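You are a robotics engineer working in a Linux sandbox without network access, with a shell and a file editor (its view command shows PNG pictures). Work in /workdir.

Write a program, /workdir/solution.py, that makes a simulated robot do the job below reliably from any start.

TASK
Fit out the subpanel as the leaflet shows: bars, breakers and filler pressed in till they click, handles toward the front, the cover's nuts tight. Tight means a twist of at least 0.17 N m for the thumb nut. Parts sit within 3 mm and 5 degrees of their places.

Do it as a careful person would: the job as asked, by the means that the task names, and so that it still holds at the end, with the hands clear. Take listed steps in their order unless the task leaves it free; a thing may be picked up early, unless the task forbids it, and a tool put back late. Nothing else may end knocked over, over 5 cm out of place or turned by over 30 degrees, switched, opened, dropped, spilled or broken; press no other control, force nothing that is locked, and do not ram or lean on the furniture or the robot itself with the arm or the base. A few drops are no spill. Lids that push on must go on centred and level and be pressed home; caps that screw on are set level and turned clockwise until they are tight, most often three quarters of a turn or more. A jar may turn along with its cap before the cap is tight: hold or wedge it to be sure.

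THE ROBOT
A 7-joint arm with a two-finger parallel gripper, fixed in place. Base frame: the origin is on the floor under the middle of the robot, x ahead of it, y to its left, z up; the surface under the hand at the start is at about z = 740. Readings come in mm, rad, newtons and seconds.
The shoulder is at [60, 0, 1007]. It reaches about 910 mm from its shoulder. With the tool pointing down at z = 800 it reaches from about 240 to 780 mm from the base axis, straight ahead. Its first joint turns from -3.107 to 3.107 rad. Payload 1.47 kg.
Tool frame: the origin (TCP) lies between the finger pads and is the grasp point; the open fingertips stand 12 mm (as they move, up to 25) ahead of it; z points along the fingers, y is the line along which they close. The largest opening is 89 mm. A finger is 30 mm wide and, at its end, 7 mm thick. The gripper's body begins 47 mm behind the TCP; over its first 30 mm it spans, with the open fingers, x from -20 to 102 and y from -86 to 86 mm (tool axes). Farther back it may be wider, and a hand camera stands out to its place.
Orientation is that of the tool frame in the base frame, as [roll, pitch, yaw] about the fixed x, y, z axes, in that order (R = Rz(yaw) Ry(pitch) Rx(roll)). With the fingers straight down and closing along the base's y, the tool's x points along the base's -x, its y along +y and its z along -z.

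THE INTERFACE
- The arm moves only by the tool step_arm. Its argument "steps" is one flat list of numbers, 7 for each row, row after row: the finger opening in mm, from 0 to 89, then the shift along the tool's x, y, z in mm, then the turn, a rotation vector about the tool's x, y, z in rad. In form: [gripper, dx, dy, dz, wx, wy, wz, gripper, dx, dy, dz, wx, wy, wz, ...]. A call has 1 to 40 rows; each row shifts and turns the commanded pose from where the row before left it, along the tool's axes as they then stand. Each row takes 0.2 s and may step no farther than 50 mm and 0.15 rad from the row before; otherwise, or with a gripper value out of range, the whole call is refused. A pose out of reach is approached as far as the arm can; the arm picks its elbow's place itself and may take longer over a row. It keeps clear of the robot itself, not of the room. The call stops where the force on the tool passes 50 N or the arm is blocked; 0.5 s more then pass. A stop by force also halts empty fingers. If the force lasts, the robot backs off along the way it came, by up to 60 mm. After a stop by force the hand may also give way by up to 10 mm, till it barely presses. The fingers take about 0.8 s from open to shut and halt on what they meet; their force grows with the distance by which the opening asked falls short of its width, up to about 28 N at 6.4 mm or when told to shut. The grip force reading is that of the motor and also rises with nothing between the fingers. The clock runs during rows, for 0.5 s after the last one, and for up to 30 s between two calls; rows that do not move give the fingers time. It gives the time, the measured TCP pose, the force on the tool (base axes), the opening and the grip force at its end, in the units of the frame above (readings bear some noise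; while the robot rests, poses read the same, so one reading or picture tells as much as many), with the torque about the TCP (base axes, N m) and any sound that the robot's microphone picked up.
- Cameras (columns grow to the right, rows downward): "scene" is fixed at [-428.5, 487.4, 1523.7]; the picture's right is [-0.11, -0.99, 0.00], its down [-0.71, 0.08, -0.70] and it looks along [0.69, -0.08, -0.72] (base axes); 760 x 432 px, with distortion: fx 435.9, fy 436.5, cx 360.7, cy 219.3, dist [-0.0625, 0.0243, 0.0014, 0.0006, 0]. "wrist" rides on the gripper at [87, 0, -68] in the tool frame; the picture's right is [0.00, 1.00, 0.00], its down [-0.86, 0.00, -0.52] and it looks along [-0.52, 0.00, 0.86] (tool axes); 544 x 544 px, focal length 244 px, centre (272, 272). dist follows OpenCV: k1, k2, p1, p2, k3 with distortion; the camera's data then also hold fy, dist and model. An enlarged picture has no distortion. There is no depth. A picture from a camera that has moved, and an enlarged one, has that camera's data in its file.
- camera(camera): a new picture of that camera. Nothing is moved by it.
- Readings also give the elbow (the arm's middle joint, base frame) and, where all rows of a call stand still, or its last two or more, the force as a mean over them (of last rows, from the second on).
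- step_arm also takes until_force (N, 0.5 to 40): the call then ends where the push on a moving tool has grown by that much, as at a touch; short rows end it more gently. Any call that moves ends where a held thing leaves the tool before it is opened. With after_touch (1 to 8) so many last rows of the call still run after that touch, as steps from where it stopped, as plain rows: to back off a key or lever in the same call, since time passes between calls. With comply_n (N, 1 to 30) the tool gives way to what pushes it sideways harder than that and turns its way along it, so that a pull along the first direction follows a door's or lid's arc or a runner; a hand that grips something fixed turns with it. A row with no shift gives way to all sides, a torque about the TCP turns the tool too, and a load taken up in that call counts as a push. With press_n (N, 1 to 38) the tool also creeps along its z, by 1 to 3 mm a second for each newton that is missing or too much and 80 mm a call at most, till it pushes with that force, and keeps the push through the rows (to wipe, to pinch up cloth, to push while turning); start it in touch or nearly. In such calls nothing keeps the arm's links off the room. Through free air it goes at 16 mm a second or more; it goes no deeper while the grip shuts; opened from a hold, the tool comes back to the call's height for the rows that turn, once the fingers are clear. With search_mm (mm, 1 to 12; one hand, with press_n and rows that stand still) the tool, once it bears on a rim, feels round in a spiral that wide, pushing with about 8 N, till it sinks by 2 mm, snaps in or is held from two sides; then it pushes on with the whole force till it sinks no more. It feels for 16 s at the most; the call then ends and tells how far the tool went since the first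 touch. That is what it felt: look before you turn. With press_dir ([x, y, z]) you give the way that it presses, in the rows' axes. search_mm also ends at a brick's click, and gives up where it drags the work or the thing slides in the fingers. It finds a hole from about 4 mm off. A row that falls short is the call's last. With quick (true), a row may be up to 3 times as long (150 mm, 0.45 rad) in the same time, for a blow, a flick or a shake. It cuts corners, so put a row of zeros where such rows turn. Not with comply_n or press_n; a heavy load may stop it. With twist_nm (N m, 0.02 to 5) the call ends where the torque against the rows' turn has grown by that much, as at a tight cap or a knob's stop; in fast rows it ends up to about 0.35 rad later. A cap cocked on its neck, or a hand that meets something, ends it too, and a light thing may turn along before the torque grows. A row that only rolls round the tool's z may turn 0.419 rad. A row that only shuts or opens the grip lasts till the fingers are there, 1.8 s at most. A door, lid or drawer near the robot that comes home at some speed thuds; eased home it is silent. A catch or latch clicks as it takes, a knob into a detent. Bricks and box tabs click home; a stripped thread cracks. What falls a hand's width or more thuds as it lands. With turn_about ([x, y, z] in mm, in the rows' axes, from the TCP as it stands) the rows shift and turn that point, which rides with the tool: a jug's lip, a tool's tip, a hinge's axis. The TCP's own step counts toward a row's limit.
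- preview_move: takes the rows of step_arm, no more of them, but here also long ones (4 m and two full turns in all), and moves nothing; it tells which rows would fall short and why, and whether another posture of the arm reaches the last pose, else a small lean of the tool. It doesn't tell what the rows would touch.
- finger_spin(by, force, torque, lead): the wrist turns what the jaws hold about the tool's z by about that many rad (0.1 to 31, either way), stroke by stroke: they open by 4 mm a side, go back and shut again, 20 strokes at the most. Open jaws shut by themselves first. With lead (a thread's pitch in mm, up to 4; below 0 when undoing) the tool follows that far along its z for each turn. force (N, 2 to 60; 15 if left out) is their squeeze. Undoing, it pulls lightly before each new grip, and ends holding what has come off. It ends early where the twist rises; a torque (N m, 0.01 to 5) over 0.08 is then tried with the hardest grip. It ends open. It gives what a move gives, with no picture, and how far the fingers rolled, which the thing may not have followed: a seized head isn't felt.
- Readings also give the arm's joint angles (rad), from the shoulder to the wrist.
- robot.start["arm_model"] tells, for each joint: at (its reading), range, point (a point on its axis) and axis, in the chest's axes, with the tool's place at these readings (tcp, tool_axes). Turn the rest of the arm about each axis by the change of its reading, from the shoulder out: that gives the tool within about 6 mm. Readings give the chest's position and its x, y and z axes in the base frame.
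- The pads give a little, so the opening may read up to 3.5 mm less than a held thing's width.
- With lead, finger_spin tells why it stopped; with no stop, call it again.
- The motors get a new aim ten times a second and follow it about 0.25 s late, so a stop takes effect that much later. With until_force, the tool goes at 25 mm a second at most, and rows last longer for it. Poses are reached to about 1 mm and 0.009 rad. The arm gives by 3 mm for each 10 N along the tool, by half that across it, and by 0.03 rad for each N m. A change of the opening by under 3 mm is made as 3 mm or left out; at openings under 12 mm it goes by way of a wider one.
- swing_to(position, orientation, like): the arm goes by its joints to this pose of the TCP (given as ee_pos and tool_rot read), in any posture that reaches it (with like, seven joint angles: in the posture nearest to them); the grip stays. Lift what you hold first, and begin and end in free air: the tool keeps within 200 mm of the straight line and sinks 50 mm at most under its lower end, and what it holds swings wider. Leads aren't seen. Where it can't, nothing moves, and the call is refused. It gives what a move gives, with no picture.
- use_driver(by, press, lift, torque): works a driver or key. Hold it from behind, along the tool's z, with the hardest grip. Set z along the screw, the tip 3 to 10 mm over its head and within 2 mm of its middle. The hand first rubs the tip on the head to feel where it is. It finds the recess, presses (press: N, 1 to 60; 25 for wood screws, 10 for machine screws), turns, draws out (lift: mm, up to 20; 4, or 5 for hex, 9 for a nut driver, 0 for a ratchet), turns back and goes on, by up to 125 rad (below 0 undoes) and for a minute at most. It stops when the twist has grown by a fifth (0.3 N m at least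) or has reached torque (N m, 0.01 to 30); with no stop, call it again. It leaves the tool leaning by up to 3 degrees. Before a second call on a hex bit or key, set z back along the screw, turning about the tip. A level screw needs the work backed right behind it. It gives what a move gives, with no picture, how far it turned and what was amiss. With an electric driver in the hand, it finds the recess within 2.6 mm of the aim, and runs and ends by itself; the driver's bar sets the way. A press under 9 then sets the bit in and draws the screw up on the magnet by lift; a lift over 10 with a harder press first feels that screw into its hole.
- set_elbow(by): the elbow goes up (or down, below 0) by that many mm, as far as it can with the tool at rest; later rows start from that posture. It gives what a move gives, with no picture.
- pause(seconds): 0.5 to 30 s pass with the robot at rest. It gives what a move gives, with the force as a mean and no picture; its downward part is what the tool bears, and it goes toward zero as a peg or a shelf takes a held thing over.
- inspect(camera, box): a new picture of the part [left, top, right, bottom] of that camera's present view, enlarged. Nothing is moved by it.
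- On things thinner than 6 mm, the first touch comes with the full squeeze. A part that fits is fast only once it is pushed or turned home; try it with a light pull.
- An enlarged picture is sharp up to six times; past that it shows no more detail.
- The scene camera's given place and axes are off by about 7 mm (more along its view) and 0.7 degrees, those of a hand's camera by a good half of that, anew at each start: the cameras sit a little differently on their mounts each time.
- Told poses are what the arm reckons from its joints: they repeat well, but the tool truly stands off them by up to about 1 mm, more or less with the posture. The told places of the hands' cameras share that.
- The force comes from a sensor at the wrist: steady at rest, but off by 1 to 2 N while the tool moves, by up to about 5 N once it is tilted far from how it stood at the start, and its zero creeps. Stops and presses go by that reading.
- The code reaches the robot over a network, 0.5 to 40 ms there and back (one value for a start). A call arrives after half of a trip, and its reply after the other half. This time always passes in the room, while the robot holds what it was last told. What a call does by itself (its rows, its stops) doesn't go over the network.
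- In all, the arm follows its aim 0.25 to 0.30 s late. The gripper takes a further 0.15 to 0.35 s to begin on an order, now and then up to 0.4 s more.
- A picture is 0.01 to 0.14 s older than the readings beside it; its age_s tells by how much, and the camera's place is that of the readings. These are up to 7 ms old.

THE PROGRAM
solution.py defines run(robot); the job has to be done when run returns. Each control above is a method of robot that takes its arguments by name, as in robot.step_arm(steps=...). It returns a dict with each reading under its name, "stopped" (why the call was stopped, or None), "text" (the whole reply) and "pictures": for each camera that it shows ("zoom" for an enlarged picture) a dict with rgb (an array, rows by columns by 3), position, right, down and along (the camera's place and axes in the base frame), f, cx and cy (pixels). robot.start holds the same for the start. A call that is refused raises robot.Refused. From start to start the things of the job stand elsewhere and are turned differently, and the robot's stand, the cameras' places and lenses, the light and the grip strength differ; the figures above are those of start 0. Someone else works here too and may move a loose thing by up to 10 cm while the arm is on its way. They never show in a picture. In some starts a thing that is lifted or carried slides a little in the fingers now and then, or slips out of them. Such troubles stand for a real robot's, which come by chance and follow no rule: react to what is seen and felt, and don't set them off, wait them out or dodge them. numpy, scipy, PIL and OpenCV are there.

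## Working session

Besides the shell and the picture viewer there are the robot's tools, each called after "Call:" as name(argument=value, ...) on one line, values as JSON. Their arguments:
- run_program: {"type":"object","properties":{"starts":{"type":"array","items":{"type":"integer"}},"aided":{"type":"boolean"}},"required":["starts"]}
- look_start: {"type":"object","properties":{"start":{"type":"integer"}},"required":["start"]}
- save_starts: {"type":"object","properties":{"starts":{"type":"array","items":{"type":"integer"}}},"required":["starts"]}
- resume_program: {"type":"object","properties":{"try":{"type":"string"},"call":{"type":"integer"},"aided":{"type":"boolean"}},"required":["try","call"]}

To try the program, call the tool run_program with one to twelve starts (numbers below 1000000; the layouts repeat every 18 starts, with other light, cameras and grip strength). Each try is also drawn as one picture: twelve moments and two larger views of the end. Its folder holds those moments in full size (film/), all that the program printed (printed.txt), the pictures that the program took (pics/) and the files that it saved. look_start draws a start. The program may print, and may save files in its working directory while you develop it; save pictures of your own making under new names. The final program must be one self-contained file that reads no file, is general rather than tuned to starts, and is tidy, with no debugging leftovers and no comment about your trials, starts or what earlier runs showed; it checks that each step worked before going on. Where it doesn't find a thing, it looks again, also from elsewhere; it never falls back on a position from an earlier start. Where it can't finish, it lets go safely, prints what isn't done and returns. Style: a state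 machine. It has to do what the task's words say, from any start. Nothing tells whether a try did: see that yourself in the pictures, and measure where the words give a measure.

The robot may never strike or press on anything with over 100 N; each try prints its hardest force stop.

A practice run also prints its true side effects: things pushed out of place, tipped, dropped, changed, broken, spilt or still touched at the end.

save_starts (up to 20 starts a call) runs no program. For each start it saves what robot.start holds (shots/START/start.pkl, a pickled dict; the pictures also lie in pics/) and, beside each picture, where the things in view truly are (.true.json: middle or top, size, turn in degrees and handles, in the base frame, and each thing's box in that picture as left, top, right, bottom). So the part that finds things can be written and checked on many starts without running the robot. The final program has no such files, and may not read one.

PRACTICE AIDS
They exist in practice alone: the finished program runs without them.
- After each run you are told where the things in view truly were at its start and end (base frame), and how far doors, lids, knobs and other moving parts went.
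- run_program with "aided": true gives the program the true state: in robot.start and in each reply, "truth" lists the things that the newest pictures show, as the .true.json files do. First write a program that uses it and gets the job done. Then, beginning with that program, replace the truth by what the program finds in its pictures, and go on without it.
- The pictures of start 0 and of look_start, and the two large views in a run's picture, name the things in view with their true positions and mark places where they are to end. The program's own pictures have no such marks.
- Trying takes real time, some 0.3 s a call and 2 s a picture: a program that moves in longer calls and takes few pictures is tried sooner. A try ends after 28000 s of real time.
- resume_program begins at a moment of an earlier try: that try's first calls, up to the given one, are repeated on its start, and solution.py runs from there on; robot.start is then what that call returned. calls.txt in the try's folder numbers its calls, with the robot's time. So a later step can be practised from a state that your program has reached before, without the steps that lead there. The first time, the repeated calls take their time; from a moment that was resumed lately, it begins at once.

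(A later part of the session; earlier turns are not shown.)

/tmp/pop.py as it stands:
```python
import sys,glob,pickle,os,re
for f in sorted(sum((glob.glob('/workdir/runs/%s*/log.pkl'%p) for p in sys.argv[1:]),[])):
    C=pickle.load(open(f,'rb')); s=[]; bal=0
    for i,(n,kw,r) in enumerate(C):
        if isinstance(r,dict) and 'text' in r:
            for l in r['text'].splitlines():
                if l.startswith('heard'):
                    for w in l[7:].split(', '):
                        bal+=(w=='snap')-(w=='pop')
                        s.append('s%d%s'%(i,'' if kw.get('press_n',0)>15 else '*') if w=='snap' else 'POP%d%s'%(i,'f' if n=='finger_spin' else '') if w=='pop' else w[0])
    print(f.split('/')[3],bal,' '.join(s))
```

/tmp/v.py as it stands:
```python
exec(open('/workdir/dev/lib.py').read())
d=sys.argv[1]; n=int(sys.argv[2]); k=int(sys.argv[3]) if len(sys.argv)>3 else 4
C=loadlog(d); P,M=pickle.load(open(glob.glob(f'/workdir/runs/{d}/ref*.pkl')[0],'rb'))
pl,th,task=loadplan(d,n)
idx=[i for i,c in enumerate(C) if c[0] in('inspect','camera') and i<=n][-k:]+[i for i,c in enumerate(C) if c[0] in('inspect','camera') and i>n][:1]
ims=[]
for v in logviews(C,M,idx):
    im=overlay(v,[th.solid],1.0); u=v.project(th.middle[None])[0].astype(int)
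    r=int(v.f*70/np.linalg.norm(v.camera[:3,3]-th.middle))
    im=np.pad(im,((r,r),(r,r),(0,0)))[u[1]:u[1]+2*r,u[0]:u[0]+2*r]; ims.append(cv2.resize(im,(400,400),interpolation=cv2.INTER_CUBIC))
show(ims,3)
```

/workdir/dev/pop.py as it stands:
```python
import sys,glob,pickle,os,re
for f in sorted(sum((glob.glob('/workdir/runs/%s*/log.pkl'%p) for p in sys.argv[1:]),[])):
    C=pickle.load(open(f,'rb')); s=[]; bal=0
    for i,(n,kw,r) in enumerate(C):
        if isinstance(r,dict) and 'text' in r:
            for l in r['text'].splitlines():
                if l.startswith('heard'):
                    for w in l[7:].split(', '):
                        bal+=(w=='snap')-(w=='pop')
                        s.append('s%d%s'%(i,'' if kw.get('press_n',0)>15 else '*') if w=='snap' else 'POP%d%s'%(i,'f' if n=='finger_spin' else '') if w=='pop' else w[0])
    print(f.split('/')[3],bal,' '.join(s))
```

Call:
run_program(starts=[40,45,48,49,50,51,52,53])

```text
start 40: the program ran to its end; ended at 2025 s after 1340 calls; force stops 0; side effects: none; picture: runs/031_start40/film.png
truly, at the start (base frame, mm): panel cover middle [145.0, 704.0, 769.0], turned -135.0 degrees; terminal bar middle [155.0, 447.0, 749.0], turned -50.0 degrees; terminal bar middle [302.0, 376.0, 749.0], turned -58.0 degrees; double breaker middle [699.0, 260.0, 774.0], turned -60.0 degrees; arc fault breaker middle [441.0, 304.0, 774.0], turned -62.0 degrees; single breaker middle [675.0, 389.0, 752.0], turned 46.0 degrees; ground fault breaker middle [590.0, 223.0, 774.0], turned -45.0 degrees; single breaker middle [553.0, 290.0, 752.0], turned 22.0 degrees; arc fault breaker middle [580.0, 429.0, 774.0], turned -54.0 degrees; filler plate middle [641.0, 186.0, 750.0], turned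 -57.0 degrees; thumb nut middle [360.0, 236.0, 747.0], turned -102.0 degrees; thumb nut middle [473.0, 242.0, 747.0], turned -28.0 degrees
truly, at the end (base frame, mm): panel cover middle [374.0, 517.0, 821.0], turned -45.0 degrees; double breaker middle [339.0, 588.0, 796.0], turned -45.0 degrees; arc fault breaker middle [366.0, 562.0, 796.0], turned -45.0 degrees; single breaker middle [420.0, 508.0, 796.0], turned -45.0 degrees; ground fault breaker middle [402.0, 526.0, 796.0], turned -45.0 degrees; single breaker middle [384.0, 544.0, 796.0], turned -45.0 degrees; arc fault breaker middle [438.0, 490.0, 796.0], turned -45.0 degrees; filler plate middle [456.0, 472.0, 817.0], turned -45.0 degrees; thumb nut middle [281.0, 596.0, 819.0], turned -68.0 degrees; thumb nut middle [455.0, 422.0, 819.0], turned -11.0 degrees; subpanel leaflet middle [459.0, 844.0, 873.0], turned -52.0 degrees
The subpanel is fitted out.
cpu 103 calls 1341 pics 231

start 45: the program ran to its end; ended at 1404 s after 953 calls; force stops 0; side effects: none; picture: runs/031_start45/film.png
truly, at the start (base frame, mm): panel cover middle [617.0, 410.0, 769.0], turned 12.0 degrees; terminal bar middle [445.0, 208.0, 745.0], turned 45.0 degrees; terminal bar middle [472.0, 56.0, 745.0], turned -87.0 degrees; double breaker middle [729.0, -232.0, 774.0], turned -98.0 degrees; arc fault breaker middle [594.0, -55.0, 774.0], turned -88.0 degrees; single breaker middle [748.0, -140.0, 774.0], turned -92.0 degrees; ground fault breaker middle [579.0, -249.0, 774.0], turned -64.0 degrees; single breaker middle [610.0, -130.0, 774.0], turned -59.0 degrees; arc fault breaker middle [745.0, -49.0, 774.0], turned -106.0 degrees; filler plate middle [445.0, -176.0, 750.0],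 turned -14.0 degrees; thumb nut middle [464.0, -27.0, 747.0], turned -73.0 degrees; thumb nut middle [532.0, -177.0, 747.0], turned -155.0 degrees
truly, at the end (base frame, mm): panel cover middle [630.0, 150.0, 821.0], turned -90.0 degrees; double breaker middle [656.0, 226.0, 796.0], turned -90.0 degrees; arc fault breaker middle [656.0, 188.0, 796.0], turned -90.0 degrees; single breaker middle [656.0, 112.0, 796.0], turned -90.0 degrees; ground fault breaker middle [656.0, 138.0, 796.0], turned -90.0 degrees; single breaker middle [656.0, 163.0, 796.0], turned -90.0 degrees; arc fault breaker middle [656.0, 87.0, 796.0], turned -90.0 degrees; filler plate middle [655.0, 60.0, 817.0], turned 90.0 degrees; thumb nut middle [620.0, 273.0, 819.0], turned 29.0 degrees; thumb nut middle [620.0, 27.0, 819.0], turned -144.0 degrees; subpanel leaflet middle [921.0, 251.0, 873.0], turned -93.0 degrees
The subpanel is fitted out.
cpu 47 calls 954 pics 147

start 48: the program ran to its end; ended at 1324 s after 891 calls; force stops 0; side effects: none; picture: runs/031_start48/film.png
truly, at the start (base frame, mm): panel cover middle [464.0, 307.0, 769.0], turned 9.0 degrees; terminal bar middle [343.0, 96.0, 745.0], turned -85.0 degrees; terminal bar middle [292.0, -15.0, 745.0], turned -37.0 degrees; double breaker middle [548.0, -399.0, 774.0], turned -104.0 degrees; arc fault breaker middle [408.0, -221.0, 774.0], turned -51.0 degrees; single breaker middle [526.0, -313.0, 774.0], turned -104.0 degrees; ground fault breaker middle [425.0, -400.0, 774.0], turned -86.0 degrees; single breaker middle [365.0, -312.0, 774.0], turned -99.0 degrees; arc fault breaker middle [520.0, -244.0, 774.0], turned -81.0 degrees; filler plate middle [279.0, -382.0, 750.0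], turned -159.0 degrees; thumb nut middle [289.0, -103.0, 747.0], turned -101.0 degrees; thumb nut middle [322.0, -187.0, 747.0], turned -113.0 degrees
truly, at the end (base frame, mm): panel cover middle [480.0, 0.0, 821.0], turned -90.0 degrees; double breaker middle [506.0, 76.0, 796.0], turned -90.0 degrees; arc fault breaker middle [506.0, 38.0, 796.0], turned -90.0 degrees; single breaker middle [506.0, -38.0, 796.0], turned -90.0 degrees; ground fault breaker middle [506.0, -13.0, 796.0], turned -90.0 degrees; single breaker middle [506.0, 13.0, 796.0], turned -90.0 degrees; arc fault breaker middle [506.0, -63.0, 796.0], turned -90.0 degrees; filler plate middle [506.0, -90.0, 817.0], turned -90.0 degrees; thumb nut middle [470.0, 123.0, 819.0], turned -64.0 degrees; thumb nut middle [470.0, -123.0, 819.0], turned -85.0 degrees; subpanel leaflet middle [786.0, 130.0, 873.0], turned -102.0 degrees
The subpanel is fitted out.
cpu 40 calls 892 pics 136

start 49: the program ran to its end; ended at 1542 s after 1009 calls; force stops 0; side effects: none; picture: runs/031_start49/film.png
truly, at the start (base frame, mm): panel cover middle [251.0, 598.0, 769.0], turned -135.0 degrees; terminal bar middle [365.0, 311.0, 749.0], turned -26.0 degrees; terminal bar middle [423.0, 212.0, 745.0], turned 102.0 degrees; double breaker middle [848.0, 198.0, 774.0], turned -57.0 degrees; arc fault breaker middle [581.0, 236.0, 752.0], turned -69.0 degrees; single breaker middle [747.0, 289.0, 774.0], turned -35.0 degrees; ground fault breaker middle [698.0, 143.0, 774.0], turned -53.0 degrees; single breaker middle [604.0, 146.0, 774.0], turned -43.0 degrees; arc fault breaker middle [679.0, 339.0, 774.0], turned -45.0 degrees; filler plate middle [733.0, 62.0, 750.0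], turned 28.0 degrees; thumb nut middle [660.0, 199.0, 747.0], turned -67.0 degrees; thumb nut middle [555.0, 62.0, 747.0], turned 128.0 degrees
truly, at the end (base frame, mm): panel cover middle [480.0, 410.0, 821.0], turned -45.0 degrees; double breaker middle [445.0, 482.0, 796.0], turned -45.0 degrees; arc fault breaker middle [544.0, 384.0, 796.0], turned -45.0 degrees; single breaker middle [526.0, 402.0, 796.0], turned -45.0 degrees; ground fault breaker middle [508.0, 420.0, 796.0], turned -45.0 degrees; single breaker middle [490.0, 437.0, 796.0], turned -45.0 degrees; arc fault breaker middle [472.0, 455.0, 796.0], turned -45.0 degrees; filler plate middle [562.0, 365.0, 817.0], turned 136.0 degrees; thumb nut middle [561.0, 316.0, 819.0], turned -67.0 degrees; thumb nut middle [387.0, 490.0, 819.0], turned 143.0 degrees; subpanel leaflet middle [568.0, 730.0, 873.0], turned -33.0 degrees
The subpanel is fitted out.
cpu 67 calls 1010 pics 146

start 50: the program ran to its end; ended at 1244 s after 855 calls; force stops 0; side effects: none; picture: runs/031_start50/film.png
truly, at the start (base frame, mm): panel cover middle [145.0, 704.0, 769.0], turned -135.0 degrees; terminal bar middle [158.0, 450.0, 749.0], turned -75.0 degrees; terminal bar middle [336.0, 304.0, 745.0], turned -129.0 degrees; double breaker middle [697.0, 233.0, 774.0], turned -32.0 degrees; arc fault breaker middle [478.0, 300.0, 774.0], turned -52.0 degrees; single breaker middle [646.0, 380.0, 774.0], turned -48.0 degrees; ground fault breaker middle [491.0, 164.0, 774.0], turned -37.0 degrees; single breaker middle [576.0, 243.0, 774.0], turned -33.0 degrees; arc fault breaker middle [573.0, 406.0, 774.0], turned -17.0 degrees; filler plate middle [455.0, 340.0, 750.0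], turned -51.0 degrees; thumb nut middle [385.0, 235.0, 747.0], turned 38.0 degrees; thumb nut middle [444.0, 230.0, 747.0], turned -57.0 degrees
truly, at the end (base frame, mm): panel cover middle [376.0, 516.0, 821.0], turned -45.0 degrees; double breaker middle [339.0, 588.0, 796.0], turned -45.0 degrees; arc fault breaker middle [366.0, 562.0, 796.0], turned -45.0 degrees; single breaker middle [420.0, 508.0, 796.0], turned -45.0 degrees; ground fault breaker middle [402.0, 526.0, 796.0], turned -45.0 degrees; single breaker middle [384.0, 544.0, 796.0], turned -46.0 degrees; arc fault breaker middle [438.0, 490.0, 796.0], turned -45.0 degrees; filler plate middle [458.0, 470.0, 817.0], turned -45.0 degrees; thumb nut middle [281.0, 596.0, 819.0], turned 46.0 degrees; thumb nut middle [455.0, 422.0, 819.0], turned -66.0 degrees; subpanel leaflet middle [458.0, 827.0, 873.0], turned -31.0 degrees
The subpanel is fitted out.
cpu 33 calls 856 pics 130

start 51: the program ran to its end; ended at 1531 s after 1028 calls; force stops 0; side effects: none; picture: runs/031_start51/film.png
truly, at the start (base frame, mm): panel cover middle [145.0, 633.0, 769.0], turned -135.0 degrees; terminal bar middle [226.0, 346.0, 749.0], turned -72.0 degrees; terminal bar middle [317.0, 290.0, 749.0], turned -47.0 degrees; double breaker middle [722.0, 250.0, 765.0], turned -84.0 degrees; arc fault breaker middle [454.0, 239.0, 774.0], turned -56.0 degrees; single breaker middle [645.0, 336.0, 774.0], turned -47.0 degrees; ground fault breaker middle [507.0, 87.0, 774.0], turned -15.0 degrees; single breaker middle [564.0, 199.0, 752.0], turned -44.0 degrees; arc fault breaker middle [608.0, 374.0, 774.0], turned -36.0 degrees; filler plate middle [580.0, 31.0, 750.0],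 turned -169.0 degrees; thumb nut middle [357.0, 211.0, 747.0], turned 29.0 degrees; thumb nut middle [384.0, 157.0, 747.0], turned 44.0 degrees
truly, at the end (base frame, mm): panel cover middle [375.0, 444.0, 821.0], turned -45.0 degrees; double breaker middle [339.0, 518.0, 796.0], turned -45.0 degrees; arc fault breaker middle [366.0, 491.0, 796.0], turned -45.0 degrees; single breaker middle [384.0, 473.0, 796.0], turned -45.0 degrees; ground fault breaker middle [402.0, 455.0, 796.0], turned -45.0 degrees; single breaker middle [420.0, 437.0, 796.0], turned -45.0 degrees; arc fault breaker middle [438.0, 419.0, 796.0], turned -45.0 degrees; filler plate middle [457.0, 399.0, 817.0], turned -45.0 degrees; thumb nut middle [455.0, 351.0, 819.0], turned -69.0 degrees; thumb nut middle [281.0, 525.0, 819.0], turned 67.0 degrees; subpanel leaflet middle [516.0, 730.0, 873.0], turned -43.0 degrees
The subpanel is fitted out.
cpu 66 calls 1029 pics 162

start 52: the program ran to its end; ended at 1456 s after 985 calls; force stops 0; side effects: none; picture: runs/031_start52/film.png
truly, at the start (base frame, mm): panel cover middle [216.0, 562.0, 769.0], turned -135.0 degrees; terminal bar middle [244.0, 347.0, 749.0], turned -62.0 degrees; terminal bar middle [367.0, 259.0, 749.0], turned -45.0 degrees; double breaker middle [754.0, 181.0, 765.0], turned -48.0 degrees; arc fault breaker middle [564.0, 180.0, 774.0], turned -71.0 degrees; single breaker middle [686.0, 223.0, 774.0], turned -45.0 degrees; ground fault breaker middle [723.0, 78.0, 774.0], turned -52.0 degrees; single breaker middle [607.0, 120.0, 774.0], turned -42.0 degrees; arc fault breaker middle [675.0, 279.0, 774.0], turned -40.0 degrees; filler plate middle [586.0, 10.0, 750.0], turned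 -133.0 degrees; thumb nut middle [481.0, 111.0, 747.0], turned -31.0 degrees; thumb nut middle [523.0, 93.0, 747.0], turned -42.0 degrees
truly, at the end (base frame, mm): panel cover middle [446.0, 374.0, 821.0], turned -45.0 degrees; double breaker middle [410.0, 447.0, 796.0], turned -45.0 degrees; arc fault breaker middle [437.0, 420.0, 796.0], turned -45.0 degrees; single breaker middle [491.0, 366.0, 796.0], turned -45.0 degrees; ground fault breaker middle [473.0, 384.0, 796.0], turned -45.0 degrees; single breaker middle [455.0, 402.0, 796.0], turned -45.0 degrees; arc fault breaker middle [509.0, 348.0, 796.0], turned -45.0 degrees; filler plate middle [528.0, 329.0, 817.0], turned -45.0 degrees; thumb nut middle [351.0, 455.0, 819.0], turned -19.0 degrees; thumb nut middle [525.0, 281.0, 819.0], turned -14.0 degrees; subpanel leaflet middle [556.0, 690.0, 873.0], turned -57.0 degrees
The subpanel is fitted out.
cpu 42 calls 986 pics 154

start 53: the program ran to its end; ended at 1266 s after 861 calls; force stops 0; side effects: none; picture: runs/031_start53/film.png
truly, at the start (base frame, mm): panel cover middle [123.0, 716.0, 769.0], turned 12.0 degrees; terminal bar middle [190.0, 474.0, 749.0], turned -11.0 degrees; terminal bar middle [285.0, 336.0, 745.0], turned 134.0 degrees; double breaker middle [707.0, 316.0, 774.0], turned -22.0 degrees; arc fault breaker middle [463.0, 321.0, 774.0], turned -40.0 degrees; single breaker middle [654.0, 372.0, 774.0], turned -40.0 degrees; ground fault breaker middle [565.0, 208.0, 774.0], turned -45.0 degrees; single breaker middle [558.0, 344.0, 774.0], turned -44.0 degrees; arc fault breaker middle [594.0, 450.0, 774.0], turned -13.0 degrees; filler plate middle [633.0, 177.0, 750.0], turned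 -3.0 degrees; thumb nut middle [480.0, 248.0, 747.0], turned -120.0 degrees; thumb nut middle [402.0, 213.0, 747.0], turned -63.0 degrees
truly, at the end (base frame, mm): panel cover middle [375.0, 515.0, 821.0], turned -45.0 degrees; double breaker middle [339.0, 588.0, 796.0], turned -45.0 degrees; arc fault breaker middle [366.0, 562.0, 796.0], turned -45.0 degrees; single breaker middle [420.0, 508.0, 796.0], turned -45.0 degrees; ground fault breaker middle [402.0, 526.0, 796.0], turned -45.0 degrees; single breaker middle [384.0, 544.0, 796.0], turned -45.0 degrees; arc fault breaker middle [438.0, 490.0, 796.0], turned -45.0 degrees; filler plate middle [457.0, 470.0, 817.0], turned -45.0 degrees; thumb nut middle [455.0, 422.0, 819.0], turned -138.0 degrees; thumb nut middle [281.0, 596.0, 819.0], turned -50.0 degrees; subpanel leaflet middle [500.0, 808.0, 873.0], turned -56.0 degrees
The subpanel is fitted out.
cpu 39 calls 862 pics 130
```

```bash
cd /workdir; python dev/pop.py 031; for s in 40 45 48 49 50 51 52 53; do echo == $s; grep -h -i "setback" runs/031_start$s/dbg.txt | cut -c1-160; done
```

```text
031_start40 9 s268 s509 s560 s612 s661 s764 s857 s951 s1323
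031_start45 9 s130 s230 s302 s356 s406 s465 s516 s610 s936
031_start48 9 s160 s263 s313 s371 s421 s471 s522 s578 s874
031_start49 9 s134 s238 s321 s408 s509 s565 s619 s703 s992
031_start50 9 s100 s178 s227 s287 s340 s393 s449 s513 s838
031_start51 9 s105 s173 s273 s325 s376 s490 s627 s710 s1011
031_start52 9 s103 s280 s372 s424 s471 s528 s584 s642 s968
031_start53 9 s102 s207 s281 s331 s382 s435 s490 s553 s844
== 40
[113] Setback in carry: the thing slipped out of the fingers
[209] Setback in take: the fingers did not close on the thing as they should
[363] Setback in carry: the thing slipped out of the fingers
[416] Setback in lift: the terminal bar did not come up
[811] Setback in lower: the ground fault breaker in slot 5 does not go in
[985] Setback in lift: the thing slipped out of the fingers
[1171] Setback in take: the fingers did not close on the thing as they should
== 45
[682] Setback in take: the fingers did not close on the thing as they should
== 48
== 49
== 50
== 51
[415] Setback in carry: the thing slipped out of the fingers
[529] Setback in carry: the thing slipped out of the fingers
== 52
[194] Setback in carry: the thing slipped out of the fingers
[688] Setback in rest_cover: the cover does not lie on the box
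== 53
```

```bash
cd /workdir; awk '{n=substr($1,2)+0} (n>=79 && n<=260)||(n>=340&&n<=480)' runs/031_start40/dbg.txt | cut -c1-190
```

```text
[79] study terminal bar [0. 0. 1.] [0.76 0.83 0.48] 0.71 [0.99, 0.5]
[79] plan terminal bar (array([ 520., -120.,    0.]), array([0., 0., 1.])) from [  47.76 -149.86    9.34] lean [0, 0] 80 89 False
[82]   hover [-0.41 -0.69 -0.04] 0.81 220 [ 0.85  0.08  0.15  2.29 -0.02  0.77 -2.68]
[87]   take [ 0.19 -0.81  0.56] [-1.59 -0.   -4.6 ] 80.0 [ 0.3 -0.4  3. ] [ 0.85  0.32  0.14  2.33 -0.1   0.5  -2.62]
[88]   carry 84 2 [-0.9  0.5  0.  -0.7  0.   0.2  0.4]
[92]   set down 0.49808139185029177 [-0.3  0.3  0. ] [ 0.08  0.71  0.03  1.66 -0.03  0.78 -2.23]
[103] study terminal bar [0. 0. 1.] [-0.2   1.64  0.09] 0.71 [0.99, 0.5]
[103] plan terminal bar final from [ 518.7  -118.98    8.99] lean [0, 0] 10 28 False
[106]   hover [0.01 0.39 0.01] 0.89 129 [ 0.1   0.53  0.02  1.59 -0.01  1.02 -0.68]
[110]   take [-0.14  0.17 -0.61] [ 5.59 -3.    1.1 ] 10.0 [-0.3  0.  -0.2] [ 0.1   0.68  0.02  1.67 -0.02  0.79 -0.67]
[111]   carry 96 2 [ 1.  -0.1  0.   0.2  0.  -0.1 -0.5]
[113] Setback in carry: the thing slipped out of the fingers
[143] survey 9 2 11 of 12 ['terminal bar']
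[156]   seek ['terminal bar'] [(np.float64(0.46), array([301., 521., 771.]), array([-0.17,  0.27, -0.95])), (np.float64(0.46), array([301., 521., 771.]), array([-0.17,  0.27, -0.95]))]
[157] plan terminal bar (array([ 521., -121.,   25.]), array([-0.17,  0.  , -0.98])) from [-55.63 -48.45  31.08] lean [0, 0] 10 24 False
[160]   hover [ 0.76  0.69 -0.03] 0.74 75 [ 1.17  0.82 -0.01  1.04 -0.04  1.56  1.41]
[168]   take [-0.47 -0.32 -0.  ] [4.29 1.41 2.34] 10.0 [-0.4  0.3  0. ] [ 1.16  0.8  -0.01  1.36 -0.04  1.26  1.42]
[169]   carry 96 2 [-1.1 -0.2  0.   0.3  0.  -0.4 -0. ]
[173]   set down -0.33982565334474657 [-0.3  0.5  0.3] [ 0.11  0.68 -0.01  1.66  0.01  0.8   1.4 ]
[184] study terminal bar [-0.17  0.   -0.98] [ 4.65  1.4  -0.74] 0.33 [0.5, 0.01]
[196]   seek ['terminal bar'] []
[196] plan terminal bar (array([ 528., -124.,    5.]), array([ 0., -1.,  0.])) from [ 522.31 -115.72   15.  ] lean [20, -37] 80 89 False
[199]   hover [ 1.48  0.7  -0.08] 0.49 174 [ 0.03  1.04 -0.01  0.7   0.13  1.76 -0.17]
[209] Setback in take: the fingers did not close on the thing as they should
[239] survey 9 2 12 of 12 []
[241]   swing refused
[250] study terminal bar [0. 0. 1.] [0.6  0.49 0.24] 0.56 [0.99, 0.5]
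[250] plan terminal bar final from [-106.65 -203.43    9.09] lean [0, 0] 10 28 False
[253]   hover [-0.68 -0.03 -0.01] 0.91 129 [ 1.18  0.08  0.18  2.23 -0.02  0.83 -0.89]
[258]   take [ 0.22 -0.19  0.02] [-4.6  -3.99  4.76] 10.0 [-0.6  0.3  0.1] [ 1.18  0.3   0.18  2.29 -0.09  0.55 -0.85]
[259]   inland [46.61 50.86 -0.  ]
[260]   carry 84 2 [-0.1  0.1  0.  -0.2 -0.   0.1 -0.2]
[348] study terminal bar [ 0. -0.  1.] [ 1.11 -2.94 -0.21] 0.7 [0.99, 0.5]
[348] plan terminal bar final from [ 522.86 -121.3     8.69] lean [0, 0] 10 28 False
[351]   hover [0.24 0.45 0.05] 0.9 129 [ 0.1   0.53 -0.    1.59  0.    1.02 -0.17]
[360]   take [0.39 0.67 0.15] [-1.59 -0.   -4.65] 10.0 [-0.4  0.2  0.3] [ 0.1   0.68 -0.    1.65  0.    0.81 -0.16]
[361]   carry 96 2 [ 0.8 -0.2 -0.   0.3 -0.  -0.1 -1.2]
[363] Setback in carry: the thing slipped out of the fingers
[393] survey 9 2 10 of 11 ['terminal bar']
[406]   seek ['terminal bar'] [(np.float64(0.24), array([360., 412., 770.]), array([-0.08, -0.99, -0.08])), (np.float64(0.23), array([360., 412., 770.]), array([ 0.09,  1.  , -0.04]))]
[407] plan terminal bar (array([ 512., -124.,    5.]), array([ 0., -1.,  0.])) from [ 63.1  -84.    30.04] lean [10, 6] 18 26 False
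[410]   hover [ 1.87 -2.39 -0.04] 0.45 152 [0.8  0.24 0.   1.98 0.22 0.98 1.58]
[414]   take [-0.46  0.5  -0.42] [-25.79  -4.86  20.03] 15.2 [ 1.   1.5 -0.5] [0.79 0.38 0.02 2.1  0.26 0.69 1.5 ]
[416] Setback in lift: the terminal bar did not come up
[446] survey 9 2 10 of 11 ['terminal bar']
[459]   seek ['terminal bar'] [(np.float64(0.69), array([359., 412., 764.]), array([ 0.01, -0.04,  1.  ])), (np.float64(0.69), array([359., 412., 764.]), array([ 0.01, -0.04,  1.  ]))]
[460] plan terminal bar (array([ 520., -120.,    0.]), array([0., 0., 1.])) from [ 62.76 -84.79  24.49] lean [-1, -3] 80 89 False
[463]   hover [ 0.07  0.66 -0.03] 0.93 219 [ 0.95  0.25 -0.    1.98 -0.01  0.91  0.2 ]
[469]   take [-0.31  0.35  0.7 ] [-0.85  3.96 -2.87] 80.0 [-1.3 -0.1  2.9] [ 0.94  0.43  0.01  2.04 -0.01  0.67  0.2 ]
[470]   carry 84 2 [-0.8  0.3 -0.  -0.4 -0.   0.1  0.2]
[474]   set down 1.7801624513534762 [-0.9  0.4  0.5] [ 0.11  0.69 -0.    1.65 -0.01  0.76  0.37]
```

```bash
cd /workdir; awk '{n=substr($1,2)+0} (n>=785 && n<=860)||(n>=970&&n<=1040)||(n>=1150&&n<=1225)' runs/031_start40/dbg.txt | cut -c1-190; echo; awk '{n=substr($1,2)+0} (n>=665 && n<=760)' runs/031_start52/dbg.txt | cut -c1-190; echo;  awk '{n=substr($1,2)+0} (n>=665 && n<=730)' runs/031_start45/dbg.txt | cut -c1-190
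```

```text
[788] study ground fault breaker [0. 0. 1.] [-0.02  0.22  0.2 ] 0.51 [0.04, 0.04, 0.36, 0.1, 0.8, 0.3]
[788] plan ground fault breaker final from [359.95 -55.13  33.41] lean [0, 0] 42 60 False
[791]   hover [-0.29 -0.09 -0.3 ] 0.61 256 [ 0.41  0.41 -0.03  1.67  0.01  1.07  1.16]
[801]   take [ 0.44 -0.18  0.77] [-5.59 -3.01 -2.48] 42.0 [-0.5  0.5  0. ] [ 0.42  0.53 -0.03  1.78  0.02  0.82  1.17]
[802]   carry 106 2 [ 0.6  0.2 -0.  -0.3 -0.   0.1  0.6]
[806]   slide 8.2
[808]   line [ 0.13  0.09 64.98] [0.07 0.07 0.2 ] [ 0.14 -0.    0.2 ]
[809]   bears [-0.08  0.17 56.18] [-0.6  0.7  0. ] 6
[810]   again [-0.1   0.37 56.08] [-0.7  0.6  0.4]
[811]   search [ 0.09 -1.45 55.88] [2.6 0.5 6.8] 6 0 
[811] Setback in lower: the ground fault breaker in slot 5 does not go in
[813]   carry 106 2 [-0.6 -0.2 -0.   0.2 -0.  -0.1 -0.6]
[817]   set down 0.5526773887670515 [-0.4  0.8  0. ] [ 0.39  0.52  0.    1.77 -0.    0.84  1.18]
[828] study ground fault breaker [0. 0. 1.] [-3.31  4.72  0.14] 0.52 [0.04, 0.04, 0.35, 0.09, 0.81, 0.3]
[828] plan ground fault breaker final from [354.14 -54.39  33.25] lean [0, 0] 42 60 False
[831]   hover [-0.28 -0.08 -0.29] 0.64 255 [ 0.42  0.4  -0.02  1.68  0.01  1.06  1.18]
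[841]   take [ 0.07  0.01 -0.48] [ 0.41  2.   -0.41] 42.0 [-0.2  0.8  0.3] [ 0.42  0.54 -0.02  1.78  0.02  0.83  1.18]
[842]   carry 106 2 [ 0.6  0.2  0.  -0.3 -0.   0.1  0.6]
[846]   slide 5.3
[851]   line [ 0.32  0.24 64.44] [-0.07 -0.07  0.1 ] [-0.21 -0.07  0.1 ]
[854]   line [ 1.01 -0.13 39.66] [ 1.41 -0.29  0.2 ] [0.78 0.21 0.7 ]
[855]   line [ 0.93 -0.41 17.96] [ 1.2  -0.07  0.5 ] [ 1.2  -0.07  0.5 ]
[856]   bears [ 1.08 -0.21  0.75] [-0.1  0.2  0.7] 6
[857]   press 22 7 0 [17.37 26.   97.05] [ -8.6 -10.7  21.8] 42.0
[973] study panel cover [0. 0. 1.] [ 0.02 -0.02  1.28] 0.6 [0.72, 0.3]
[973] plan panel cover final from [-295.27  -29.57   28.9 ] lean [-12, -12] 8 30 False
[976]   hover [ 0.18 -0.22 -0.82] 0.78 449 [ 1.54  0.91 -0.01  0.96 -0.15  1.12  0.8 ]
[984]   take [-0.17 -0.37  0.04] [-0.08  1.44 -1.56] 8.0 [-0.1  0.   0.1] [ 1.54  1.02 -0.01  1.05 -0.16  0.93  0.83]
[985] Setback in lift: the thing slipped out of the fingers
[1015] survey 9 2 4 of 4 []
[1022] study panel cover [0. 0. 1.] [0.25 0.31 0.16] 0.63 [0.72, 0.3]
[1022] plan panel cover final from [-295.93  -27.9    28.25] lean [-12, -12] 8 30 False
[1025]   hover [ 0.25 -0.24 -0.3 ] 0.78 452 [ 1.54  0.92 -0.    0.93 -0.15  1.14  0.8 ]
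[1031]   take [-0.66  0.54 -0.74] [ 5.38 -5.56  0.99] 8.0 [0.3 0.  0.2] [ 1.54  1.03 -0.01  1.03 -0.17  0.93  0.83]
[1032]   carry 106 2 [-0.6 -0.5  0.   0.9  0.4 -0.2 -2.4]
[1036]   slide 1.7
[1040]   line [ 0.11 -0.23 17.43] [ 0.21 -0.07  0.2 ] [ 0.07 -0.07  0.1 ]
[1156]   check [ 1.25 -0.68  0.23] 0.66 295
[1156] Done: left thumb nut
[1163] study thumb nut [0. 0. 1.] [-0.13  0.12  0.08] 0.74 [0.6]
[1163] plan thumb nut final from [ 262.72 -124.56    7.22] lean [0, 0] 24 40 False
[1166]   hover [0.09 0.02 0.05] 0.77 73 [ 0.54  0.15 -0.01  2.15 -0.    0.84 -0.07]
[1171] Setback in take: the fingers did not close on the thing as they should
[1201] survey 9 2 2 of 2 []
[1208] study thumb nut [0. 0. 1.] [ 0.01  0.04 -0.33] 0.73 [0.6]
[1208] plan thumb nut final from [ 218.99 -180.48    6.8 ] lean [0, 0] 24 40 False
[1211]   hover [-0.01  0.08  0.05] 0.77 73 [ 0.52 -0.04  0.07  2.39  0.01  0.79  0.24]
[1216]   take [-0.24  0.11  0.24] [ 3.59  0.   -0.06] 24.4 [ 0.3  0.4 -0.4] [ 0.53  0.2   0.07  2.45 -0.04  0.49  0.28]
[1217]   inland [54.01 52.66 -0.  ]
[1218]   carry 96 2 [ 0.2  0.3  0.  -0.4  0.   0.1 -0.2]
[1222]   slide -0.6

[667]   hover [-0.58 -0.26 -1.53] 0.74 472 [ 1.34  0.52  0.02  1.57 -0.01  1.06  0.57]
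[676]   take [ 0.42 -0.13  0.26] [ 1.6 -7.  -1.3] 7.9 [-0.5 -1.6  0.8] [ 1.34  0.65  0.02  1.66 -0.03  0.83  0.59]
[677]   carry 106 2 [-0.6 -0.3  0.   0.5  0.  -0.1 -2.2]
[681]   slide 7.9
[684]   line [ 0.29  0.05 17.78] [0.21 0.64 0.2 ] [ 0.14  0.42 -0.2 ]
[685]   bears [-0.52  0.7   4.23] [-0.6 -1.5 -1.9] 8
[686]   again [-0.52  0.56  4.23] [-0.8 -2.1 -1.5]
[687]   search [0.43 0.18 3.01] [-4.3 -2.2  8.6] 8 0 
[688]   cover 3.0425315428035447 [-0.7 -0.2 -2. ]
[688] Setback in rest_cover: the cover does not lie on the box
[690]   carry 106 2 [ 0.6  0.3 -0.  -0.5  0.   0.1  2.2]
[694]   set down 4.321369701732351 [-0.8 -1.6 -3.6] [ 1.33  0.63  0.03  1.65 -0.03  0.85  0.59]
[705] study panel cover [0. 0. 1.] [0.22 0.72 0.74] 0.62 [0.71, 0.24]
[705] plan panel cover final from [-295.58  -29.76   28.73] lean [0, 0] 8 30 False
[708]   hover [ 0.33  0.03 -0.75] 0.77 462 [ 1.35  0.51  0.01  1.57 -0.01  1.06  0.58]
[718]   take [ 0.6  -0.34  0.07] [ 1.59 -0.    1.67] 7.9 [-1.3 -1.1  0.8] [ 1.34  0.66  0.02  1.65 -0.02  0.84  0.58]
[719]   carry 106 2 [-0.6 -0.3 -0.   0.5 -0.  -0.2 -2.2]
[723]   slide 6.8
[728]   line [-0.69 -0.5  18.07] [ 0.   -0.14  0.1 ] [ 0.07 -0.21  0.  ]
[729]   bears [ 0.55  0.23 -1.81] [-0.7 -1.4 -1.1] 8
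[730]   cover -1.9513253650118259 [-2.5 -0.1 -2. ]
[746]   check [ 0.69 -0.73 -0.72] 0.71 1825
[746] Done: cover
[753] study thumb nut [0. 0. 1.] [ 0.58  0.11 -0.23] 0.75 [0.6]
[753] plan thumb nut final from [ 211.21 -160.8     7.02] lean [0, 0] 24 40 False
[756]   hover [ 0.13 -0.17  0.05] 0.75 73 [ 0.02  0.02  0.24  2.32 -0.    0.81  0.21]

[668]   check [-0.21 -0.3  -0.56] 0.71 1853
[668] Done: cover
[675] study thumb nut [0. 0. 1.] [ 0.38 -0.01 -0.39] 0.69 [0.6]
[675] plan thumb nut final from [ 176.64 -165.39    6.86] lean [0, 0] 24 40 False
[678]   hover [-0.05 -0.02  0.05] 0.73 73 [-0.08 -0.07  0.02  2.42 -0.    0.79  0.17]
[682] Setback in take: the fingers did not close on the thing as they should
[712] survey 9 2 3 of 3 []
[719] study thumb nut [0. 0. 1.] [ 0.1  -0.28 -0.58] 0.69 [0.6]
[719] plan thumb nut final from [ 269.67 -195.91    6.74] lean [0, 0] 24 40 False
[722]   hover [-0.18 -0.09  0.06] 0.74 76 [-0.32 -0.11  0.01  2.47  0.    0.79  1.07]
[727]   take [-0.53  0.15  0.38] [ 3.59  0.01 -3.98] 24.5 [0.4 0.2 1. ] [-0.31  0.15  0.    2.53 -0.    0.47  1.07]
[728]   inland [91.08  4.77 -0.  ]
[729]   carry 106 2 [ 0.7  0.5  0.  -0.7  0.   0.2 -1.2]
```

```bash
cd /workdir; awk '{n=substr($1,2)+0} (n>=260 && n<=348)' runs/031_start40/dbg.txt | cut -c1-190; python dev/calls.py 031_start40 204 210 | cut -c1-220; python /tmp/v.py 031_start40 196 6; cat src/f_seek.py
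```

```text
[260]   carry 84 2 [-0.1  0.1  0.  -0.2 -0.   0.1 -0.2]
[264]   slide 1.1
[265]   line [ 0.06 -0.04 18.08] [0.   0.14 0.  ] [0.   0.14 0.  ]
[266]   bears [ 0.62 -0.25  3.68] [-0.2  0.2 -0.1] 0
[267]   press 22 0 0 [-55.52 -59.52  56.15] [ -5.3 -10.3  20.4] 10.0
[268]   press 29 1 0 [-55.31 -59.73  54.95] [ -8.  -14.5  28. ] 10.0
[285]   check [-0.    0.17  0.6 ] 0.7 722
[285] Done: left terminal bar
[292] study terminal bar [-0.  0. -1.] [ 0.69 -0.42 -0.66] 0.72 [0.5, 0.01]
[292] plan terminal bar (array([ 524., -112.,    5.]), array([ 0.,  1., -0.])) from [ 515.73 -115.96    8.21] lean [-50, 7] 80 89 False
[295]   hover [ 0.25 -0.05 -0.02] 0.9 72 [-0.05  0.43  0.05  2.33 -0.4  -0.5   0.17]
[303]   take [-0.44  0.18 -0.15] [-4.2  -0.34  4.86] 80.0 [-0.4  0.5  0. ] [ 0.02  0.73 -0.01  2.25 -0.28 -0.72  0.06]
[304]   carry 40 4 [ 0.1  0.2 -0.  -0.9  0.3  1.7 -0.2]
[310]   set down 1.29952049752535 [-0.5  0.2  0.4] [ 0.11  0.82  0.    1.43 -0.02  1.01 -0.14]
[321] study terminal bar [ 0.  1. -0.] [ 1.59 -0.2  -0.17] 0.7 [0.96, 0.03]
[321] plan terminal bar (array([ 520., -120.,    0.]), array([ 0., -0.,  1.])) from [ 521.27 -119.01    4.83] lean [15, -59] 80 89 False
[324]   hover [-0.7  -0.63 -0.07] 0.71 222 [ 0.28  0.39 -0.19  1.94  0.21  0.57  2.82]
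[330]   take [ 0.01  0.   -0.26] [5.94 2.2  1.28] 80.0 [-0.6  0.2  0. ] [ 0.22  0.59 -0.11  1.96  0.31  0.35  2.71]
[331]   carry 55 4 [-0.4  0.6  0.1 -0.9  0.6  1.2 -5.1]
[337]   set down 1.119698980930366 [-0.6  0.3  0.8] [-0.27  1.18  0.07  1.02  0.8   1.58 -2.33]
[348] study terminal bar [ 0. -0.  1.] [ 1.11 -2.94 -0.21] 0.7 [0.99, 0.5]
[348] plan terminal bar final from [ 522.86 -121.3     8.69] lean [0, 0] 10 28 False
204 step_arm {'steps': (1, 89.0, [0.26, 0.11, -1.01, 0.0, 0.0, 0.0])} -> [[671.3, 62.2, 782.0], [-0.4, 0.1, 0.2], 88.8, '']
205 step_arm {'steps': (1, 89.0, [-0.44, -0.0, 0.78, 0.0, 0.0, 0.0])} -> [[669.9, 62.4, 781.5], [-0.2, 0.3, 0.2], 88.8, '']
206 step_arm {'steps': (1, 89.0, [0.66, 0.27, -0.21, 0.0, 0.0, 0.0])} -> [[671.3, 61.3, 782.1], [-0.4, 0.1, 0.2], 88.8, '']
207 step_arm {'steps': (1, 89.0, [-0.25, -0.86, 0.98, 0.0, 0.0, 0.0])} -> [[669.8, 62.7, 780.2], [-0.2, 0.2, 0.2], 88.8, '']
208 step_arm {'steps': (4, 89.0, [4.36, 0.33, 9.79, 0.0, -0.0, 0.0]), 'until_force': 6} -> [[670.9, 65.0, 770.0], [-0.1, 0.3, 0.4], 88.8, '']
209 step_arm {'steps': (1, 72.0, [0.0, 0.0, 0.0, 0.0, 0.0, 0.0])} -> [[670.9, 64.2, 770.9], [-0.1, 0.2, 0.5], 72.0, '']
210 step_arm {'steps': (2, 72.0, [0.0, 0.0, 0.0, 0.0, 0.0, 0.0])} -> [[670.9, 64.2, 770.8], [0.0, 0.1, 0.3], 72.0, '']


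# ---------------------------------------------------------------- finding a part that lies anyhow

SURE, LIKELY = 0.18, 0.08   # scores of a thing that is sought


class Clue:
    """What a view shows that the known solids, or an earlier view from the same place, don't account for."""

    HEADINGS = np.arange(8) * np.pi / 8

    def __init__(self, view, solids, before=None):
        self.view = view
        known = view.blank()
        for shape, T in solids:
            view.draw(known, T, shape)
        free = ~view.hand_mask(3) & (cv2.dilate(known, np.ones((5, 5), np.uint8)) == 0)
        if before is None:
            strange, old = 1 - view.wood, [view.blank()] * len(self.HEADINGS)
        else:
            logs = self.aligned(before)
            brightest, darkest = cv2.dilate(logs, np.ones((3, 3))), cv2.erode(logs, np.ones((3, 3)))
            change = np.maximum(view.logs - brightest, darkest - view.logs)
            strange = ramp(change.max(2), 0.03, 0.15) * (1 - view.wood)
            old = [cv2.dilate(np.uint8(edges), np.ones((5, 5), np.uint8)) for edges in self.edges(logs, 0.7, 0.45)]
        self.strange = np.float32(np.pad((1.5 * strange - 0.5) * free, 1)[:-2, :-2])
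        free &= cv2.dilate(np.float32(strange), np.ones((7, 7))) > 0.4
        self.distances = np.array([cv2.distanceTransform(np.uint8(~(edges & free & (gone == 0))), cv2.DIST_L2, 3)
                                   for edges, gone in zip(self.edges(view.logs, 1.0, 0.3), old)]).clip(0, 1e3)
        self.distances[:, 0, 0] = 1e3

    def aligned(self, before):
        """The earlier picture, shifted and brightened to match."""
        view = self.view
        middle = apply(view.camera, EZ * (view.camera[2, 3] - BENCH_Z - 35) / -view.camera[2, 2])
        square = middle + rectangle(both(80), both(80), 0)
        warp = cv2.getPerspectiveTransform(*(np.float32(v.project(square)) for v in (before, view)))
        logs = cv2.warpPerspective(before.logs, warp, tuple(view.size), borderMode=cv2.BORDER_REPLICATE)
        return logs + np.median(view.logs - logs, axis=(0, 1))

    def edges(self, logs, threshold, tolerance):
        """For each heading, the pixels with an edge that runs about that way and stands out of the grain."""
        logs = cv2.GaussianBlur(logs, (0, 0), 1.0)
        dx, dy = (cv2.Sobel(logs, cv2.CV_32F, *order) * 1000 for order in ((1, 0), (0, 1)))
        grain = max(35, np.median(np.hypot(dx, dy).max(2)))
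        found = cv2.Canny(np.int16(dx), np.int16(dy), 2 * threshold * grain, 4 * threshold * grain, L2gradient=True) > 0
        angle = np.arctan2(-2 * (dx * dy).sum(2), (dy ** 2 - dx ** 2).sum(2)) / 2
        return [found & (np.cos(2 * (angle - way)) > np.cos(2 * tolerance)) for way in self.HEADINGS]

    def cells(self, local):
        """The rows and columns of points in the camera's frame; 0, 0 for those out of the picture."""
        pixels = self.view.pixels(local)
        column, row = np.moveaxis(np.int32(pixels + 0.5) * self.view.inside(pixels)[..., None], -1, 0)
        return row, column

    def merit(self, shape, rotations, middles, width):
        """How well each of many poses of a shape explains the clue, if its edges may be a width off."""
        to_camera = inverse(self.view.camera)
        R, t = np.float32(to_camera[:3, :3] @ rotations).swapaxes(1, 2), np.float32(apply(to_camera, middles))[:, None]
        i, inner = shape.sparse
        points, tangents, left, right = (np.float32(v) @ R for v in (
            shape.points[i] - shape.middle, shape.tangents[i], shape.left[i], shape.right[i]))
        points += t
        points[..., 2] = np.maximum(points[..., 2], 40)
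        a, b = (np.einsum('nki,nki->nk', points, normals) < 0 for normals in (left, right))
        along = tangents[..., :2] - points[..., :2] * (tangents[..., 2:] / points[..., 2:])
        ways = np.int32(np.arctan2(along[..., 1], along[..., 0]) * 8 / np.pi + 16.5) % 8
        miss = self.distances[(ways, *self.cells(points))] * points[..., 2] / (self.view.f * width)
        weights = np.where(a & b, 0.6, a | b) * np.minimum(np.hypot(along[..., 0], along[..., 1]), 1.3)
        edges = (weights * (1 / (1 + miss ** 2) - 0.1)).mean(1)
        return 2 * edges + 0.3 * self.strange[self.cells(np.float32(inner) @ R + t)].mean(1)


def likely_poses(shape, clues, centre, reach, floor, random, count=12000):
    """Random rotations, and middles round a centre where the clues suggest a thing of this size; or None."""
    cell = 4.0
    grid = np.stack(np.meshgrid(steps(reach, cell), steps(reach, cell), np.arange(0, 120, cell), indexing='ij'), -1)
    grid += (*centre[:2], floor)
    if shape is SHAPES['panel cover']:
        angles = np.c_[random.uniform(-np.pi, np.pi, 4 * count), random.normal(size=(4 * count, 2)) * 0.15]
        return Rotation.from_euler('zyx', angles).as_matrix(), random.choice(grid.reshape(-1, 3), 4 * count)
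    seen = np.sort([clue.strange[clue.cells(apply(inverse(clue.view.camera), grid))] for clue in clues], axis=0)
    volume = ndimage.gaussian_filter(seen[:-1].mean(0), min(shape.radius, 50) / cell / 4, mode='constant')
    if volume.max() < 0.2:
        return None
    best = np.argsort(-volume.ravel())[:int(min(shape.radius, 60) ** 2 / 2)]
    return Rotation.random(count, random_state=random).as_matrix(), random.choice(grid.reshape(-1, 3)[best], count)


def search_poses(shape, clues, rotations, middles, floor, random):
    """Distinct poses that explain the clues, the best first: many random ones climb, and ever fewer are kept."""
    def merits(rotations, middles, width):
        sunk = floor - (rotations[:, 2] @ (shape.corners - shape.middle).T).min(1) - middles[:, 2]
        return sum(clue.merit(shape, rotations, middles, width) for clue in clues) - ramp(sunk, 3, 30)

    for width, keep, rounds in ((7, 2000, 12), (4.5, 600, 30), (3, 200, 50), (1.8, 80, 80)):
        merit = merits(rotations, middles, width)
        best = np.argsort(-merit)[:keep]
        rotations, middles, merit = rotations[best], middles[best], merit[best]
        for _ in range(rounds):
            change = random.normal(size=(keep, 6)) * width * random.uniform(0.15, 1, (keep, 1))
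            turned = Rotation.from_rotvec(change[:, 3:] * 1.5 / min(shape.radius, 80)).as_matrix() @ rotations
            shifted = middles + change[:, :3] * 0.7
            tried = merits(turned, shifted, width)
            better = tried > merit
            rotations[better], middles[better], merit[better] = turned[better], shifted[better], tried[better]
    found = []
    for i in np.argsort(-merit):
        T = pose(middles[i], rotations[i]) @ shift(*-shape.middle)
        if all(np.abs(apply(T, shape.corners) - apply(other, shape.corners)).max() > 7 for other in found):
            found.append(T)
    return found


def squared(thing, floor):
    """The thing, set squarely on the bench if it lies nearly so. A nut's spin is chosen so that its y is level."""
    R = thing.pose[:3, :3]
    if thing.kind == 'thumb nut':
        R = R @ turn(EZ * heading(R[2]))[:3, :3]
    T = pose(thing.middle, R) @ shift(*-thing.shape.middle)
    axis = max([*R.T, *-R.T], key=lambda axis: axis[2])
    square = pose(thing.middle, turn(np.cross(axis, EZ))[:3, :3] @ R) @ shift(*-thing.shape.middle)
    height = lowest(thing.shape, square) - floor
    if axis[2] > np.cos(np.arctan(2.5 / thing.shape.radius)) and abs(height) < 2:
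        T = moved(square, -EZ * height)
    return Thing(thing.kind, T)


def seek(kinds, clues, centre, reach, floor, solids, random):
    """The thing of one of some kinds that lies anyhow within reach of a centre and explains the clues best:
    a score, and the thing or None."""
    views, found = [clue.view for clue in clues], [(0.0, None)]
    for kind in kinds:
        shape = SHAPES[kind]
        guesses = likely_poses(shape, clues, centre, reach, floor, random) if len(clues) > 1 else None
        for T in search_poses(shape, clues, *guesses, floor, random)[:10] if guesses else []:
            others = near(apply(T, shape.middle), solids, 130)
            thing = max(twins(Thing(kind, T)), key=lambda twin: likeness(twin, views, others))
            thing.pose, fit = fit_free(*thing.solid, views, others)
            merit = np.mean([clue.merit(shape, thing.pose[None, :3, :3], thing.middle[None], 1.8) for clue in clues])
            found.append((fit.support * merit * (0.3 + likeness(thing, views, others)), thing))
    SEEN[:] = sorted(found, key=lambda f: -f[0]); print('  seek', kinds, [(round(s, 2), t.middle.round(), t.pose[2, :3].round(2)) for s, t in SEEN[:3] if t][:2])  #dbg
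    score, thing = max(found, key=lambda option: option[0])
    return score, thing and squared(thing, floor)
SEEN = []  #dbg
```

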